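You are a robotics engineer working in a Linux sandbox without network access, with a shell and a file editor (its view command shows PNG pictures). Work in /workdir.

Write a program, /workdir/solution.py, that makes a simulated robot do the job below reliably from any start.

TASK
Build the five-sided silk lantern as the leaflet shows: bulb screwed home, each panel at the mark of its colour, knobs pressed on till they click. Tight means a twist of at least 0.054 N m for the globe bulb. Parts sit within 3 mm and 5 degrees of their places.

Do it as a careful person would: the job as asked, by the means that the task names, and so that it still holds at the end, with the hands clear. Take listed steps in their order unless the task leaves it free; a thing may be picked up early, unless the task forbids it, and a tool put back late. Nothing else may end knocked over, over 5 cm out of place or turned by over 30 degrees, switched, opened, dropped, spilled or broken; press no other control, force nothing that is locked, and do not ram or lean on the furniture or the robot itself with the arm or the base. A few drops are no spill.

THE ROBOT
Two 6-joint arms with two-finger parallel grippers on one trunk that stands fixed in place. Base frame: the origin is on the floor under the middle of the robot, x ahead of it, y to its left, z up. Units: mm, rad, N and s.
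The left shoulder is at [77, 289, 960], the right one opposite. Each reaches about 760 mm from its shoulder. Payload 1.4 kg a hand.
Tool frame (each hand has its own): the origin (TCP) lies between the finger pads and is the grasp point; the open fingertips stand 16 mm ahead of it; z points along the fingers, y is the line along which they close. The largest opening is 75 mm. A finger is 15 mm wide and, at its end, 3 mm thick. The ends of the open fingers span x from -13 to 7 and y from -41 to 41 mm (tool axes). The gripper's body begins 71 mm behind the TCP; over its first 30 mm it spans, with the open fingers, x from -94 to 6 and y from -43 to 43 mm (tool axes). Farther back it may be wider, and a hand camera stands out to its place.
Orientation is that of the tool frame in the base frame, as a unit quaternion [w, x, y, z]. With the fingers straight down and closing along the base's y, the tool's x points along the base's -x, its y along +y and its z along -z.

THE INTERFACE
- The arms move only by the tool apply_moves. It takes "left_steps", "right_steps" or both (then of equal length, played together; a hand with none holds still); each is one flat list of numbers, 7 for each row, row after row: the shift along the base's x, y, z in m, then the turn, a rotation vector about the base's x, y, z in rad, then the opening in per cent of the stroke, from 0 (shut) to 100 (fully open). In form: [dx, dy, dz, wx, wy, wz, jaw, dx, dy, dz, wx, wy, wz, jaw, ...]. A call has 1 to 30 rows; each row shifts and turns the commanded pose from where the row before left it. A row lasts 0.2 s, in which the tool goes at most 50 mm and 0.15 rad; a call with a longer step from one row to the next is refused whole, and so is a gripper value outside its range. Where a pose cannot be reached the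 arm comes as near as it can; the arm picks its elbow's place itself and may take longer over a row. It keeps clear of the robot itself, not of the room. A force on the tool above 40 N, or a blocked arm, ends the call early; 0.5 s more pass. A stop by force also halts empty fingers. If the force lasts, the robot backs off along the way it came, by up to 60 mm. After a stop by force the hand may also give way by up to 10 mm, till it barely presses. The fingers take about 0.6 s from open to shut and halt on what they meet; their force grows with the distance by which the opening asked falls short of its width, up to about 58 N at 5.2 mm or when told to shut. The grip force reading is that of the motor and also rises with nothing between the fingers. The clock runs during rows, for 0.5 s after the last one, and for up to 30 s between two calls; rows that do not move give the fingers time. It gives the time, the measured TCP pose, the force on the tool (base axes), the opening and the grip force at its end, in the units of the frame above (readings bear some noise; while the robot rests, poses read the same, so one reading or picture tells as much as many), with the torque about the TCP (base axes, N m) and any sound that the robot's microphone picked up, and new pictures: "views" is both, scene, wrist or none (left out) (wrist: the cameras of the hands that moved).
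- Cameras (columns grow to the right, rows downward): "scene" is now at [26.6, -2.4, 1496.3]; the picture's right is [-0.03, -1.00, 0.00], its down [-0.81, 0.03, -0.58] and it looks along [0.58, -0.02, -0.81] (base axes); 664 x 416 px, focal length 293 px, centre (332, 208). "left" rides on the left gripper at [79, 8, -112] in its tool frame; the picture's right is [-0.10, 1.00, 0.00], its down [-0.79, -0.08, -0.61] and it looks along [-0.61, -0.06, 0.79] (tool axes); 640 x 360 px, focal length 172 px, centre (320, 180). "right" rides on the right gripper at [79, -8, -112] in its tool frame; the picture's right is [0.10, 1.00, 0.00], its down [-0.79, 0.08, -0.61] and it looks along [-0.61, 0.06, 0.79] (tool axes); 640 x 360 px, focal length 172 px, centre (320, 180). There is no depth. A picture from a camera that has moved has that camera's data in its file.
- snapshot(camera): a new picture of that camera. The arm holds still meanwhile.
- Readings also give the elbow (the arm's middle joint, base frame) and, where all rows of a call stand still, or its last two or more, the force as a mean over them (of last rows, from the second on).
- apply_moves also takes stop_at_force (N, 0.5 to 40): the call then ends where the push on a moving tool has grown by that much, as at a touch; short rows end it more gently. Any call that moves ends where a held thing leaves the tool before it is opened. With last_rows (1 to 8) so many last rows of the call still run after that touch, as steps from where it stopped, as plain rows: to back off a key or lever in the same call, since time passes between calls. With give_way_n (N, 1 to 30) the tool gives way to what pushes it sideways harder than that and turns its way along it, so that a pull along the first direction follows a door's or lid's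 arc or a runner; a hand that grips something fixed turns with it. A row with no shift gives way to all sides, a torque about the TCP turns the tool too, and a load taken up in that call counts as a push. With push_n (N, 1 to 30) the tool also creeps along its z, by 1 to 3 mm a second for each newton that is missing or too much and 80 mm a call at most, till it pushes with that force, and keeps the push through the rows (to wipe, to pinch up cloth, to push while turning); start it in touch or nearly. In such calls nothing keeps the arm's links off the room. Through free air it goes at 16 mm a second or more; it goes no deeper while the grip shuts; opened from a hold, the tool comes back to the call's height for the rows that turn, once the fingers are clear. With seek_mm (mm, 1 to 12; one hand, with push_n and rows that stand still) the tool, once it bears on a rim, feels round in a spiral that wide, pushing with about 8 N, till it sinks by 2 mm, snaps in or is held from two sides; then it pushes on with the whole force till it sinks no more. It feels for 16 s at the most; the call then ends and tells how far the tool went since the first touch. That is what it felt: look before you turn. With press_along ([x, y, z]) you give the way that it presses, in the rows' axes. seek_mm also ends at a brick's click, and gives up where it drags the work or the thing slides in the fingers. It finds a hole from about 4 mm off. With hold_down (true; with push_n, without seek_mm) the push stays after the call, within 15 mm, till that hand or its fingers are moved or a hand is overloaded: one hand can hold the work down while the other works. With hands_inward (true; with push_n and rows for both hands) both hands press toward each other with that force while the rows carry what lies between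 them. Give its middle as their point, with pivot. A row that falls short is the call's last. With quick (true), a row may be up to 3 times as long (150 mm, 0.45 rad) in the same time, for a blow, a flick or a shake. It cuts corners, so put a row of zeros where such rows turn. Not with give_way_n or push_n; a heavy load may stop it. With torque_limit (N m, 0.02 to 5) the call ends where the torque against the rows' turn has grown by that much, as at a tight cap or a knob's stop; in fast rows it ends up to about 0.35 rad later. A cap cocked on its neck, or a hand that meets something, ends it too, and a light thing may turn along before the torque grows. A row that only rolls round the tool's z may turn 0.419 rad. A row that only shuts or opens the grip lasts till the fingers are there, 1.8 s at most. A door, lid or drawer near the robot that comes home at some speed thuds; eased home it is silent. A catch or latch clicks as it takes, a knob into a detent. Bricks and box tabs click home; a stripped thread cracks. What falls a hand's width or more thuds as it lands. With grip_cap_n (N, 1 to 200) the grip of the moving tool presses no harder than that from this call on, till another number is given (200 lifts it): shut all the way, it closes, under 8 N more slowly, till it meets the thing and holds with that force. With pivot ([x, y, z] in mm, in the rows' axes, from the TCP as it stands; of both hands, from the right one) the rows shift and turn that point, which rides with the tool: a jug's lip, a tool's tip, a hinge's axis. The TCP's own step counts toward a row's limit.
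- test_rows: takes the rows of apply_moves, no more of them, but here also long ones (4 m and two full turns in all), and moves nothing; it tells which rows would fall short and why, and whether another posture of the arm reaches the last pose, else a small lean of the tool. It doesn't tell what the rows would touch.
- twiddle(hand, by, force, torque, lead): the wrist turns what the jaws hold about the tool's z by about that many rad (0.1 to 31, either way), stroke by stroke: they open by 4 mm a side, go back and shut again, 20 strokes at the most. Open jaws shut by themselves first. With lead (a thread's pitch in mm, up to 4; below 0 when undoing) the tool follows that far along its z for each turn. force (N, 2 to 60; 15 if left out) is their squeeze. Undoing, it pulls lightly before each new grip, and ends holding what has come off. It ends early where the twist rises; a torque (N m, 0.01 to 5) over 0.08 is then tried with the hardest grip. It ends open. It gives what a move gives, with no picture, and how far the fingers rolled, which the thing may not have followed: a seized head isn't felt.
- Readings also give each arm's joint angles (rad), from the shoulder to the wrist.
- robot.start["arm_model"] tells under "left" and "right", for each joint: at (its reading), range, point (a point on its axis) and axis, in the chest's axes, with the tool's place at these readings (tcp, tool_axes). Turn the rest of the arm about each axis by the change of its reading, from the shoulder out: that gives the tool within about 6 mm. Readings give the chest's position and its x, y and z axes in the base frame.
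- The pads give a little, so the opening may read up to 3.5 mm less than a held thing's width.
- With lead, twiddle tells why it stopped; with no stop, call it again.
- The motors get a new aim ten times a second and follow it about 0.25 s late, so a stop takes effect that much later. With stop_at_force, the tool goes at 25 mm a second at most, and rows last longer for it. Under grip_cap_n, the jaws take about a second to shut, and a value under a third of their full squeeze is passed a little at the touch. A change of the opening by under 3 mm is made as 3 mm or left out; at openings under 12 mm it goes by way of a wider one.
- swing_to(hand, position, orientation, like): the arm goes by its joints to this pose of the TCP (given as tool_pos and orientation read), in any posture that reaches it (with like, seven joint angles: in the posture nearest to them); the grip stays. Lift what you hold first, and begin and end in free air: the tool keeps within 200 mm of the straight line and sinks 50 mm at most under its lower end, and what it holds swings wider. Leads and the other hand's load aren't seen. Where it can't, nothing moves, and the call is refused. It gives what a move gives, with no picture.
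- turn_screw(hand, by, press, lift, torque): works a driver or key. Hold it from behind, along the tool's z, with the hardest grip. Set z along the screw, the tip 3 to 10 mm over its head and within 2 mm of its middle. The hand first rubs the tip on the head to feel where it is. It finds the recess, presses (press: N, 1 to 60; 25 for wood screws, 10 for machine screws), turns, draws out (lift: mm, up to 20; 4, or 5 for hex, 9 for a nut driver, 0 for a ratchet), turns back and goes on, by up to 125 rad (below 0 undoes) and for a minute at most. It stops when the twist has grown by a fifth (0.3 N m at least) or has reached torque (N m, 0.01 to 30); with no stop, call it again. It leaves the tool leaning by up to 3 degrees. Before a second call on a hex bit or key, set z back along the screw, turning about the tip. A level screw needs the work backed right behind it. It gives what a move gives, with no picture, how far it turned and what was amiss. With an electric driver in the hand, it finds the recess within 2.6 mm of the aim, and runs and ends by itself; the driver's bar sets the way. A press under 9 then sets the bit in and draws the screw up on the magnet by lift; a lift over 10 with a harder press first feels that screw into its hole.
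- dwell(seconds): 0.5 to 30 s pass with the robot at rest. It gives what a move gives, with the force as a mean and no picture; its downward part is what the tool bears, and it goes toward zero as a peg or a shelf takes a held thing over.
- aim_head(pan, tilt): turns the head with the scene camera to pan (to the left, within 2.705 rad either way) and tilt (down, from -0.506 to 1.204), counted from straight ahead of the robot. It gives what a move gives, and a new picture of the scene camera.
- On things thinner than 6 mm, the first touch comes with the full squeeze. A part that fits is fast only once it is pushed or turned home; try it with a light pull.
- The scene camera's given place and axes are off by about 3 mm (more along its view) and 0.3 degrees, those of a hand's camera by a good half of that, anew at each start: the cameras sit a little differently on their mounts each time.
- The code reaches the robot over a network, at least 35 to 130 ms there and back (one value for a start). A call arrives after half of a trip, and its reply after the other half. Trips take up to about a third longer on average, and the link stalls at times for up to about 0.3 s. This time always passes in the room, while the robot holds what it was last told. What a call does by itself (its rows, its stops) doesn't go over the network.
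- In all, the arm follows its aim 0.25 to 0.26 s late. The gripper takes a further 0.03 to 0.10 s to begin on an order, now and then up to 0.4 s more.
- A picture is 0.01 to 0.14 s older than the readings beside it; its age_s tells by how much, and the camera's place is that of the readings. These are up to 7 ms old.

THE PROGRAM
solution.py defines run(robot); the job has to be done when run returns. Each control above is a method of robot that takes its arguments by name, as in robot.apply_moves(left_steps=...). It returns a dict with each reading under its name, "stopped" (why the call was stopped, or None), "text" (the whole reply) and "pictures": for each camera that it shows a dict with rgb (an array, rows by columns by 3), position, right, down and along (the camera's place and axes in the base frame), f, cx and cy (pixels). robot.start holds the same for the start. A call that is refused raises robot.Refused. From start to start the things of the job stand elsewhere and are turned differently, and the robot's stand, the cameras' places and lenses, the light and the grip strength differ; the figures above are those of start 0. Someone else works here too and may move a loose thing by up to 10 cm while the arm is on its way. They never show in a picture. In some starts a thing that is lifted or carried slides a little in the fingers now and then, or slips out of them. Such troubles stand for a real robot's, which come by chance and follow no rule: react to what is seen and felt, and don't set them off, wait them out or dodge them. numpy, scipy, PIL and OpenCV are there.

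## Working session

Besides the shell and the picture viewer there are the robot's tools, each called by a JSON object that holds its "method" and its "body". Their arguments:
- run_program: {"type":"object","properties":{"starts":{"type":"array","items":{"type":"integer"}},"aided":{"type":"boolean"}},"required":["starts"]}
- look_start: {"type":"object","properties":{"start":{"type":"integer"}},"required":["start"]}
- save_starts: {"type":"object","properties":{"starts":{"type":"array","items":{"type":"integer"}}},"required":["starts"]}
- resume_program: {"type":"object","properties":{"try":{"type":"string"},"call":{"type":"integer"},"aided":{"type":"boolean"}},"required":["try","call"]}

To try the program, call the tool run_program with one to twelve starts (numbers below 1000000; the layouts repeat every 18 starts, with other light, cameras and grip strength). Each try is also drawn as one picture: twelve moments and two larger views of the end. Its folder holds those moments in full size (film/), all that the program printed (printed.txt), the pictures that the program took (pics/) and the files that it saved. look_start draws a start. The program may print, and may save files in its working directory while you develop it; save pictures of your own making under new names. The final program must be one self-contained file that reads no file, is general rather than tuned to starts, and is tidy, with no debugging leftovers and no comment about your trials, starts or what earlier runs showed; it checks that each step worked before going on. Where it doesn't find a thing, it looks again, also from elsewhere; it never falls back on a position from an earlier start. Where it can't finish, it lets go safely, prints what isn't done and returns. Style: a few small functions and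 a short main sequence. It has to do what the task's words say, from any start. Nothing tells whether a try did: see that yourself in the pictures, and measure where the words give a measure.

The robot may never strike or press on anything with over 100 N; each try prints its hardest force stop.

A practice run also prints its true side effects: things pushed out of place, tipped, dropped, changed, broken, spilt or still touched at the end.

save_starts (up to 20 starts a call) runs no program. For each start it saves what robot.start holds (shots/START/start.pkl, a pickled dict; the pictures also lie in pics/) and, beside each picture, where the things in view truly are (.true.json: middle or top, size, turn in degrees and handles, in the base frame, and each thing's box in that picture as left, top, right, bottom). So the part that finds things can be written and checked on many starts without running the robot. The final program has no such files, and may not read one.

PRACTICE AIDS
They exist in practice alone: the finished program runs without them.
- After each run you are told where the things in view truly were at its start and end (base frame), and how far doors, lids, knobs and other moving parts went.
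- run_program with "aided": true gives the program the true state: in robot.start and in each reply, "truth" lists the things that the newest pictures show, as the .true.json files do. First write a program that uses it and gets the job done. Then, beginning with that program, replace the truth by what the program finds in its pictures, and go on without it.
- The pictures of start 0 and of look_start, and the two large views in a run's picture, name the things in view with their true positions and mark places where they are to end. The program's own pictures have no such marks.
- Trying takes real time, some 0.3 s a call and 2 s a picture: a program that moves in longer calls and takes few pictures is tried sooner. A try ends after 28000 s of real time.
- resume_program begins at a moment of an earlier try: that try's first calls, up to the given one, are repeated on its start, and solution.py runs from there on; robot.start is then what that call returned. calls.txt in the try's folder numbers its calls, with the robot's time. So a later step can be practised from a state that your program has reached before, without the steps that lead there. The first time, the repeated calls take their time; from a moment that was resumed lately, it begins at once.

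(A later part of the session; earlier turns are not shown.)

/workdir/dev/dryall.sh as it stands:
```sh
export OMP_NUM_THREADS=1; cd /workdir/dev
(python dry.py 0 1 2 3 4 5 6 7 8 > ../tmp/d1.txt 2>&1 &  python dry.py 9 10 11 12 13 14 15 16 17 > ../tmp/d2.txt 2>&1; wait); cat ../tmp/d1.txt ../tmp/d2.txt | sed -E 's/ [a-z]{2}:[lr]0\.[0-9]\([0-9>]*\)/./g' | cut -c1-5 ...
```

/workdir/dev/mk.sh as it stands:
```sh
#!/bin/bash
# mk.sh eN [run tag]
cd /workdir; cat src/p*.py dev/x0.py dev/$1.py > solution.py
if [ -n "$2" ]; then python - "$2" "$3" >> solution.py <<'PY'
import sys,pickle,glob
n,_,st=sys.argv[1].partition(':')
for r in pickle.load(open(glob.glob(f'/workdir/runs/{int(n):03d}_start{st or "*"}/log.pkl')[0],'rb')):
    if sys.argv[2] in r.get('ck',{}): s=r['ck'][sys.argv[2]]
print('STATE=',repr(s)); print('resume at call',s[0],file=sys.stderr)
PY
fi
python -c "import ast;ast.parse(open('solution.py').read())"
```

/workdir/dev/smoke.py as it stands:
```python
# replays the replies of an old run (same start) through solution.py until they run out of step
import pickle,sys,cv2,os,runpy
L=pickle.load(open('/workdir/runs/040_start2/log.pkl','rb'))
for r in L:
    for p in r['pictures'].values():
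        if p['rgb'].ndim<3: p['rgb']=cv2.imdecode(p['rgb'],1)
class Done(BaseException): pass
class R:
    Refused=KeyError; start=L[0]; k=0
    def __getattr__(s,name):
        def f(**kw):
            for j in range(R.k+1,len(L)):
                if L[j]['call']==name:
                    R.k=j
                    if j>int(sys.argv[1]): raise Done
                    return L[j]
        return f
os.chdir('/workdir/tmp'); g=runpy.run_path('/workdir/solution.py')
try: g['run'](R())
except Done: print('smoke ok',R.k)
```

```bash
cd /workdir; time bash dev/dryall.sh
```

```text
0. screw:r0/80 po:r1.1(30>30)...... bl:r1.1(40>40)...... kn:l1.2(30>30). kn:r1.1(20>20) calls 259 22s
1.. screw:r0/80............ kn:r1.3(20>20)... calls 254 21s
2. screw:r0/80............... kn:l1.7(30>30) [3,5s] calls 248 27s
3. screw:r0/80........... kn:l1.3(20>20).. kn:r1.2(20>20). [3,2s] calls 246 24s
4... screw:r0/80....... bl:r1.7(50>50)........ kn:r1.0(20>20) calls 280 48s
5.. screw:r0/80................ calls 257 45s
6. screw:r0/80............. kn:r1.2(20>20). kn:r1.2(20>20) calls 244 25s
7. screw:r0/80................ calls 249 22s
8... screw:r0/80................ calls 267 36s
9. screw:r0/80 po:r1.5(30>30)............... calls 252 22s
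10. screw:r0/80................ calls 249 24s
11.. screw:r0/80 po:r2.3(0>0)............... calls 259 22s
12. screw:r0/80...... pu:r1.4(30>30)..... kn:l1.2(20>20). kn:l1.2(20>20) kn:l1.3(20>20) [3,3s] calls 244 29s
13. screw:r0/80........... kn:l1.3(20>20). kn:r1.2(20>20).. calls 244 23s
14. screw:r0/80................ calls 249 23s
15 bu:l1.2(11>60) screw:r0/80.............. kn:r1.4(20>20) kn:r1.2(20>20) calls 247 26s
16. screw:r0/80 po:r1.8(0>0)............ kn:l1.2(30>30).. calls 250 24s
17.. screw:r10/80...... ye:l2.0(50>50)......... kn:l1.2(30>30) calls 275 46s
real	4m34.924s
user	8m35.344s
sys	0m1.069s
```

```bash
cd /workdir; cat src/p4_arm.py src/p5_room.py
```

```text
# ---------------------------------------------------------------- the arms

STIFFNESS = np.array([80, 80, 70, 12, 12, 10]) * 1e3
SLACK = np.array([[-7, -23, -19, -10, -9, -10], [7, 23, 12, 10, 9, 10]]) * 1e-3
BACKLASH = 2.2e-3
OFFSET_DOUBT = np.r_[np.radians([1.5, 2.0, 2.0, 3.0, 2.5, 2.5]), 5.0, 5.0, 4.0]
GRAIN = np.repeat([0.1, rad(0.01)], 3)
STROKE = 75.0


class Setback(Exception):
    """A step did not work out; if that is because a thing was not found at its place, this names it."""

    def __init__(self, text, astray=None):
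        super().__init__(text)
        self.astray = astray


class Arm:
    """An arm, steered by joint angles; what its camera sees corrects the offsets of its joint readings."""

    def __init__(self, robot, name):
        self.robot, self.name, self.side = robot, name, 1 if name == "left" else -1
        self.offsets, self.drift, self.owed = np.zeros(9), OFFSET_DOUBT ** 2, np.zeros(6)
        self.other = self.q = self.held = self.hold = self.planned_hold = self.hold_doubt = self.way_out = None
        self.read(robot.start)
        self.aim, self.push, self.jaw, self.adrift, self.clicked = self.q, 0.0, STROKE, True, False
        self.mount = inv(self.pose) @ Picture(robot.start["pictures"][name]).pose

    def call(self, control, **arguments):
        """Use a control and read both arms afresh, as even the one that rests creeps."""
        try:
            reply = getattr(self.robot, control)(**arguments)
        except self.robot.Refused as refusal:
            raise Setback("a call was refused: %s" % refusal)
        self.read(reply)
        self.other.read(reply)
        self.clicked |= any(sound in str(reply.get("heard")) for sound in ("snap", "click"))

    def read(self, reply):
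        value = {key[len(self.name) + 1:]: v for key, v in reply.items() if key.startswith(self.name)}
        q = np.array(value["joint angles"])[JOINTS]
        q += np.linalg.pinv(jacobian(self.side, q)[:3]) @ (value["tool_pos"] - forward(self.side, q)[:3, 3])
        if self.q is not None:
            q[0] = np.clip(self.q[0], q[0] - BACKLASH, q[0] + BACKLASH)
            moved = np.minimum(np.abs(q - self.q), 0.5)
            self.drift += np.r_[0.01 * moved + 0.0007 * (moved.max() > 0.002), np.full(3, 2.0 * moved.max())] ** 2
        self.q, self.opening, self.reply, self.picture = q, value["opening"], reply, None
        self.force, self.twist = np.array(value.get("mean force", value["wrist_force"])), value["wrist_torque"][2]
        self.correct(0.0)

    def correct(self, change):
        self.offsets = self.offsets + change
        if self.held:
            self.held.pose = self.pose @ self.hold

    @property
    def pose(self):
        return shift(*self.offsets[6:]) @ forward(self.side, self.q + self.offsets[:6])

    @property
    def grips(self):
        """Whether the opening is that of the part that should be in the fingers."""
        return abs(self.opening - self.held.kind.width) < min(3.0, self.held.kind.width / 2)

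    def posture(self, pose):
        return inverse(self.side, shift(*-self.offsets[6:]) @ pose) - self.offsets[:6]

    def play(self, aims, jaw=None, rest=1, **options):
        """Send postures as rows, split where they are too far apart, and then some rows of rest."""
        self.jaw = min(self.jaw if jaw is None else jaw, STROKE)
        aims = [self.aim, *np.clip(aims, LIMITS[0], LIMITS[1])]
        aims += aims[-1:] * rest
        twists = self.rounded(np.vstack([self.steps(a, b) for a, b in zip(aims, aims[1:])]))
        rows = np.c_[twists * [1e-3, 1e-3, 1e-3, 1, 1, 1], np.full(len(twists), self.jaw / STROKE * 100)]
        self.aim = aims[-1]
        for first in range(0, len(rows), 30):
            steps = {self.name + "_steps": np.ravel(rows[first:first + 30]).tolist()}
            self.call("apply_moves", **steps, **options)
            if self.reply["stopped"] or "out of reach" in self.reply["text"]:
                for arm in (self, self.other):
                    arm.aim, arm.push, arm.adrift = arm.q, 0.0, True
                raise Setback("the %s arm was stopped: %s" % (self.name, self.reply["stopped"] or "out of reach"))

    def steps(self, a, b):
        for count in itertools.count(1):
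            poses = forward(self.side, np.linspace(a, b, count + 1))
            twists = np.array([twist_to(*pair) for pair in zip(poses, poses[1:])])
            if np.all(np.linalg.norm(twists.reshape(-1, 2, 3), axis=2) < [48, 0.14]):
                return twists

    def rounded(self, twists):
        """The robot rounds each row; carry what that loses on to the next one, or the commanded pose would wander."""
        exact = np.cumsum([self.owed, *twists], 0)
        sent = (exact / GRAIN).round() * GRAIN
        self.owed = exact[-1] - sent[-1]
        return np.diff(sent, axis=0)

    def anchor(self):
        """If the commanded pose is not known, as after a stop, command the arm afresh to where it is."""
        if self.adrift:
            self.aim, self.push, pose = self.q, 0.0, forward(self.side, self.q)
            x, y, z, w = Rotation.from_matrix(pose[:3, :3]).as_quat()
            with contextlib.suppress(Setback):
                self.call("swing_to", hand=self.name, position=pose[:3, 3].tolist(), orientation=[w, x, y, z],
                          like=np.insert(self.q, 2, 0.0).tolist())
                self.adrift = False

    def follow(self, postures, push=0.0, **options):
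        """Pass through the postures, leading each joint by its friction, and bearing down with a push (N)."""
        give = -jacobian(self.side, self.q)[2] / STIFFNESS
        aims, lead, last = [], np.clip(self.aim - self.q - self.push * give, *(1.3 * SLACK)), self.q
        for q, force in zip(postures, np.linspace(self.push, push, 4)[1:].tolist() + [push] * len(postures)):
            step = q - last
            least = SLACK * np.interp(np.abs(step), (0.003, 0.015), (0.55, 0.9))
            lead = np.where(step > 3e-4, np.maximum(lead, least[1]), np.where(step < -3e-4, np.minimum(lead, least[0]), lead))
            aims.append(q + lead + force * give)
            last = q
        aims[-1], self.push = last + lead + push * give, push
        self.play(aims, **options)

    def glide(self, goal, step=15.0, **options):
        """Move the tool along a straight line."""
        start = self.pose
        twist = twist_to(start, goal)
        count = int(max(np.linalg.norm(twist[:3]), 250 * np.linalg.norm(twist[3:])) / step) + 1
        self.follow([self.posture(nudged(start, twist * (k + 1) / count)) for k in range(count)], **options)

    def aside(self, twists, point):
        """Postures that shift a point sideways and turn it about the vertical, with the light joints alone."""
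        joints = [0, 3, 4, 5]
        weights = np.array([1, 1, 0.1, 15, 15, 60])
        postures = np.tile(self.q, (len(twists), 1))
        postures[:, joints] += np.linalg.lstsq((self.sway(point)[:, joints].T * weights).T, (twists * weights).T, None)[0].T
        return postures

    def settle(self, goal, within=0.7, tip=np.zeros(3), tries=4, by_dip=False):
        """Repeat small sideways corrections until a point that rides with the tool is over its goal, or would dip onto it."""
        for _ in range(tries):
            miss, arc = twist_to(self.pose @ shift(*tip), goal @ shift(*tip)), self.sway(place(self.pose, tip))[:, 1]
            miss -= miss[2] * (arc / arc[2] if by_dip else np.eye(6)[2])
            if np.linalg.norm(miss[:2]) < within and abs(miss[5]) < 0.015 * within:
                return
            self.follow(self.aside(miss[None], place(self.pose, tip)))

    def dip(self, depth):
        """Lower or raise the tool by the shoulder alone; friction keeps the other joints just where they are."""
        goal, aim, self.push = self.pose[2, 3] - depth, self.q + 0.3 * (self.aim - self.q), 0.0
        aim[1] = self.q[1] + (0.02 if depth > 0 else -0.014)
        for _ in range(3):
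            aim[1] += (goal - self.pose[2, 3]) / jacobian(self.side, self.q)[2, 1]
            self.play(np.linspace(self.aim, aim, 4)[1:])
            if (self.pose[2, 3] - goal) * np.sign(depth) < 1.5 or self.force[2] * np.sign(depth) > 3.5:
                return

    def stir(self, goal, tip, radius, yaw, push):
        """Bear down lightly and move the tip round its goal in widening loops, so that it finds its hole."""
        phase = np.linspace(0, 1, 28)
        size = np.abs(np.sin(math.pi * phase ** 1.5)) ** 0.7
        loops = np.c_[radius * np.sin(22 * phase), radius * np.sin(17 * phase + 1), np.zeros((28, 3)), yaw * np.sin(13 * phase)]
        miss = twist_to(self.pose @ shift(*tip), goal @ shift(*tip)) * [1, 1, 0, 0, 0, 1]
        self.follow(self.aside(miss + size[:, None] * loops, place(self.pose, tip)), push)

    def bear(self, push):
        self.follow([self.q] * 4, push, rest=2)

    def grip(self, opening, **options):
        self.play([self.aim], jaw=opening, rest=4, **options)

    def withdraw(self):
        """Leave a tight place by the way that was noted on going in."""
        way_out, self.way_out = self.way_out, None
        if way_out is not None:
            self.glide(way_out, 12)

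    def look(self):
        self.picture = self.picture or Picture(self.robot.snapshot(camera=self.name)["pictures"][self.name])
        self.picture.pose = self.pose @ self.mount
        return self.picture

    def calibrate(self):
        """Learn just how the camera sits on the hand, from where it sees the open fingers."""
        picture = self.look()
        fit = locate(picture, (), finger_edges(), self.pose, spread((1.5, 1.5, 1.5, 0.12, 0.12, 0.12), picture.pose, self.pose), 0.7)
        if fit.share > 0.35:
            self.mount = inv(fit.pose) @ picture.pose

    def sway(self, point):
        """How a change of the offsets moves a frame at this point that rides with the tool."""
        rates = np.c_[jacobian(self.side, self.q + self.offsets[:6]), np.eye(6, 3)]
        return np.r_[rates[:3] + np.cross(rates[3:].T, point - self.pose[:3, 3]).T, rates[3:]]


# ---------------------------------------------------------------- the room, and ways through it

# Balls that cover an arm: the link that carries each, its centre there and its radius.
ARM_BALLS = np.array([[2, 10, 0, 20, 55], [2, 120, 0, 60, 40], [2, 185, 0, 60, 40], [3, 0, 0, 0, 42], [4, 48, 0, 0, 38], [4, -20, 0, 0, 34],
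                      [6, -44, 0, -135, 38], [6, 35, 0, -122, 26], [6, 84, 0, -120, 28],
                      *[[6, x, y, -92, 24] for x in (-74, -44, -14) for y in (-28, 28)]])
# Sections of a finger: height in the tool frame, thickness, and where its back edge is.
FINGER = ((14.5, 3, -6), (8, 4.5, -9), (0, 6, -14), (-10, 8.5, -21), (-20, 12, -32), (-32, 17, -45), (-48, 23, -62))
# The robot keeps these wider balls off its trunk.
GUARD_BALLS = np.array([[3, 0, 0, 0, 50], [4, -15, 0, 0, 34], [6, 83, 0, -118, 30],
                        *[[6, x, sign * y, z, r] for sign in (-1, 1)
                          for x, y, z, r in ((-11, 39, -49, 34), (-70, 31, -65, 42), (0, 22, 14, 18))]])
TRUNK = Shape().body(box_corners((-300, 160), (-430, 430), (600, 860)))
for y in (-300, 300):
    TRUNK.body(np.r_[polygon(12, 58, 800), polygon(12, 58, 1015)] + [60, y, 0])


# How far a thing may be from where it is thought to be: mm and degrees, along and about its own level axes.
FIRM, LOOSE, SEATED = (0.7, 0.7, 0.05, 0.02, 0.02, 0.4), (4, 4, 0.1, 0.05, 0.05, 2), (0.7, 0.7, 1.0, 1.2, 1.2, 0.5)
DRAGGED, ASKEW, ANY_SLIP = (4, 4, 2, 2.5, 2.5, 12), (2, 2, 4, 4, 4, 2), (5, 0.4, 5, 0.2, 4, 0.3)


class Thing:
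    """Something in the room. It may stand on another thing; a part also has a kind, and is seated once built in."""

    def __init__(self, name, shape, pose, play=LOOSE, kind=None, on=None):
        self.name, self.shape, self.pose, self.play, self.kind, self.on = name, shape, pose, play, kind, on
        self.racked, self.seated, self.tumbled = on is not None, False, kind is BULBS
        self.unfound = self.origin = self.whereabouts

    @property
    def whereabouts(self):
        return self.pose, self.play, self.on

    @whereabouts.setter
    def whereabouts(self, values):
        self.pose, self.play, self.on = values

    @property
    def root(self):
        return self.on.root if self.on else self

    def doubt(self, play=None):
        return spread(play or self.play, upright(self.pose[:3, 3], heading(self.pose[:3, 1]) - math.pi / 2))


def arm_balls(opening, load=()):
    """Balls that cover an arm with its fingers, and the points of a load in the tool frame."""
    fingers = [[6, x, sign * (opening + thick) / 2, z, thick / 2]
               for z, thick, back in FINGER for x in np.linspace(back, 6 - thick / 2, 3) for sign in (-1, 1)]
    return np.array([*ARM_BALLS, *fingers, *[[6, *point, 2] for point in load]])


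def carried(arm, postures, balls, offsets):
    """Centres and radii of an arm's balls in these postures."""
    frames = np.stack(links(arm.side, postures + offsets[:6]), -3)[..., balls[:, 0].astype(int), :3, :]
    return np.einsum("...ij,...j", frames, np.c_[balls[:, 1:4], np.ones(len(balls))]) + offsets[6:], balls[:, 4]


def bulk(arm):
    """The room that an arm takes up, and needs for going down."""
    centres, radii = carried(arm, arm.q, arm_balls(arm.opening), arm.offsets)
    points = np.vstack([centres + (radii[:, None] + 28) * way for way in unit(box_corners(*[(-1, 0, 1)] * 3))])
    return Thing("arm", Shape().body(np.r_[points, points - 140 * UP]), np.eye(4))


class Room:
    """The two arms, of which one works while the other is parked or looks on, the loose things and the furniture."""

    def __init__(self, robot):
        self.robot, self.things, self.furniture, self.blanks = robot, [], [], []
        self.left, self.right = self.arms = Arm(robot, "left"), Arm(robot, "right")
        self.left.other, self.right.other = self.right, self.left
        self.parked, self.watched, self.doubt = set(), None, np.zeros((24, 24))
        self.setbacks, self.random, self.placed = 0, np.random.default_rng(0), None

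    def add(self, *details, **more):
        self.things.append(Thing(*details, **more))
        return self.things[-1]

    def family(self, thing):
        return [thing] + [rider for other in self.things if other.on is thing for rider in self.family(other)]

    def whole(self, thing, members=None):
        return Group(*[(member.shape, inv(thing.pose) @ member.pose) for member in members or self.family(thing)])

    def move(self, thing, pose):
        change = pose @ inv(thing.pose)
        for member in self.family(thing):
            member.pose = change @ member.pose

    def solids(self, *but, grow=0.7):
        """What may block a camera's view: the things and the hands."""
        hands = [gripper_shape(arm.opening + 1).solids(arm.pose, grow + 0.3) for arm in self.arms]
        return sum([thing.shape.solids(thing.pose, grow) for thing in self.things if thing not in but] + hands, [])

    def see(self, arm, thing, play=None):
        """Find a thing near its place in the hand's picture; a Kalman filter shares the surprise between it and the arms."""
        if play or thing is not self.watched:
            self.watched, self.doubt = thing, block_diag(self.doubt[:18, :18], thing.doubt(play))
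        self.doubt += block_diag(np.diag(np.r_[self.left.drift, self.right.drift]), 0.04 * thing.doubt())
        self.left.drift[:] = self.right.drift[:] = 0
        shows = np.hstack([-each.sway(thing.pose[:3, 3]) * (each is arm) for each in self.arms] + [np.eye(6)])
        firm = [member for member in self.family(thing) if member is thing or member.play[3] < 2.5]
        total, before = shows @ self.doubt @ shows.T, arm.pose
        fit = locate(arm.look(), self.solids(*firm), self.whole(thing, firm), thing.pose, total)
        if fit.good:
            gain = self.doubt @ shows.T @ np.linalg.inv(total)
            for each, change in zip(self.arms, np.split(gain[:18] @ twist_to(thing.pose, fit.pose), 2)):
                each.correct(change)
            self.doubt -= gain @ (total - fit.covariance) @ gain.T
            self.move(thing, arm.pose @ inv(before) @ fit.pose)
        return fit

    def see_held(self, arm, looker, slip):
        """Follow the held part's pose in the fingers; a jump is believed only where it suits the picture much better."""
        part = arm.held
        scene, doubt = (looker.look(), self.solids(part)), spread(slip, arm.pose, part.pose)
        if part.kind is BULBS:
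            twists = np.linspace(0, 1.5, 50)[:, None] * self.random.multivariate_normal(np.zeros(6), doubt, 50)
            fits = [Fit(*scene, BARE_BULB, part.pose, doubt, nudged(part.pose, twist), (3, 2, 1.5, 1.5)) for twist in twists]
        else:
            fits = [Fit(*scene, part.shape, part.pose, doubt / 12, reaches=(2.5, 2, 1.5)),
                    locate(*scene, part.shape, part.pose, doubt, tries=3)]
        fit = max(fits, key=lambda fit: fit.share - 0.04 * min(np.linalg.norm(twist_to(fit.pose, part.pose)), 3))
        found = fit.share > 0.35 and fit.count > 10
        if found:
            part.pose, arm.hold = fit.pose, inv(arm.pose) @ fit.pose
            arm.hold_doubt = np.linalg.inv(fit.information + np.linalg.inv(spread(ANY_SLIP, arm.pose, part.pose)))
        return found

    def clearance(self, arm, postures, opening, load=(), but=(), also=()):
        """For each posture, the gap between the arm and all else; the fingertips may come down to the table."""
        centres, radii = carried(arm, postures, arm_balls(opening, load), arm.offsets)
        gaps = centres[..., 2] - TABLE + np.where(radii < 4, 12, 0)
        for thing in (*self.things, *self.furniture, *also):
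            if thing not in but and thing is not arm.held:
                gaps = np.minimum(gaps, thing.shape.distance(thing.pose, centres))
        guards, widths = carried(arm, postures, GUARD_BALLS, np.zeros(9))
        return np.minimum((gaps - radii).min(-1), (TRUNK.distance(np.eye(4), guards) - widths).min(-1))

    def cost(self, arm, tools, opening, care=4.0, **obstacles):
        """How awkward tool poses are: leaning, near a joint's limit or near things; infinite where impossible.

        A little chance after a setback keeps the next try from being just the same."""
        postures, lean = arm.posture(tools), 1 + tools[..., 2, 2]
        cost = lean + (1.7 * lean) ** 6 + (0.06 / np.maximum(leeway(postures) - 0.05, 1e-6)) ** 2
        fair = cost < 6
        if fair.any():
            cost[fair] += (care / np.maximum(self.clearance(arm, postures[fair], opening, **obstacles), 1e-6)) ** 2
        return np.where(fair & (cost < 12), cost + 0.15 * self.setbacks * self.random.random(cost.shape), np.inf)

    def waypoints(self, arm, ends):
        """Batches of postures to pass through: first some above and behind both ends, then ever wider scattered ones."""
        clear = [inverse(arm.side, raised(pose, rise) @ shift(z=-back)) for pose in forward(arm.side, ends)
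                 for rise in (0, 60, 130, 200) for back in (0, 80)]
        clear += [end - [0, rise, 0, 0, 0, 0] for end in ends for rise in (0.15, 0.3, 0.5)]
        yield np.array([[swing, *q[1:]] for q in clear for swing in ends[:, 0]])
        for scatter in (0.12, 0.25, 0.4, 0.6):
            yield ends[0] + self.random.uniform(-0.1, 1.1, (100, 1)) * (ends[1] - ends[0]) + self.random.normal(0, scatter, (100, 6))

    def route(self, arm, goal, margin):
        """Postures that lead to the goal posture past everything, from a roadmap that is checked as needed."""
        load = place(arm.hold, arm.held.shape.filling()) if arm.held else ()
        opening = max(arm.opening, 0 if arm.held else arm.jaw)
        also = [bulk(arm.other)]
        nodes = ends = np.array([arm.q, goal])
        at_ends, blocked = self.clearance(arm, ends, opening, load, also=also) - 1.5, set()

        def free(postures):
            allowed = (at_ends + 2.5 * margin * np.abs(postures[:, None] - ends).max(-1)).min(1)
            return self.clearance(arm, postures, opening, load, also=also) > np.minimum(allowed, margin)

        for fresh in self.waypoints(arm, ends) if leeway(goal) > 0 and at_ends[1] > -1.5 else ():
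            nodes = np.r_[nodes, fresh[(leeway(fresh) > 0.05) & free(fresh)]]
            lengths = np.linalg.norm((nodes[:, None] - nodes) * [1, 1, 1, 0.5, 0.5, 0.25], axis=2) + 0.15
            for _ in range(80):
                tolls = 0.1 * np.bincount([node for edge in blocked for node in edge], minlength=len(nodes))
                for a, b in blocked:
                    lengths[a, b] = lengths[b, a] = np.inf
                before, path = dijkstra(lengths + tolls, indices=1, return_predecessors=True)[1], [0]
                while path[-1] != 1 and before[path[-1]] >= 0:
                    path.append(before[path[-1]])
                if path[-1] != 1:
                    break
                bad = [(a, b) for a, b in zip(path, path[1:])
                       if not free(np.linspace(nodes[a], nodes[b], int(lengths[a, b] / 0.025))).all()]
                if not bad:
                    return nodes[path[1:]]
                blocked.update(bad)
        return None

    def go(self, arm, pose, jaw=None):
        """Take the tool to a pose in free air, with the other arm out of the way."""
        self.park(arm.other)
        self.travel(arm, pose, jaw)

    def park(self, arm):
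        if arm.name not in self.parked:
            self.travel(arm, hand_pose((225, 470 * arm.side, 990), 0))
            self.parked.add(arm.name)

    def travel(self, arm, pose, jaw=None):
        arm.jaw, arm.way_out, goal = arm.jaw if jaw is None else jaw, None, arm.posture(pose)
        arm.anchor()
        for margin in (16.0, 8.0):
            path = self.route(arm, goal, margin)
            if path is not None:
                self.parked.discard(arm.name)
                return arm.follow([q for q in path for _ in range(2)][:-1])
        raise Setback("no way for the %s arm" % arm.name)
```

```bash
cd /workdir/dev; cp -r ../src ../tmp/src_054; ./mk.sh e20; python smoke.py 30 | tail -5
```

```text
smoke ok 34
```

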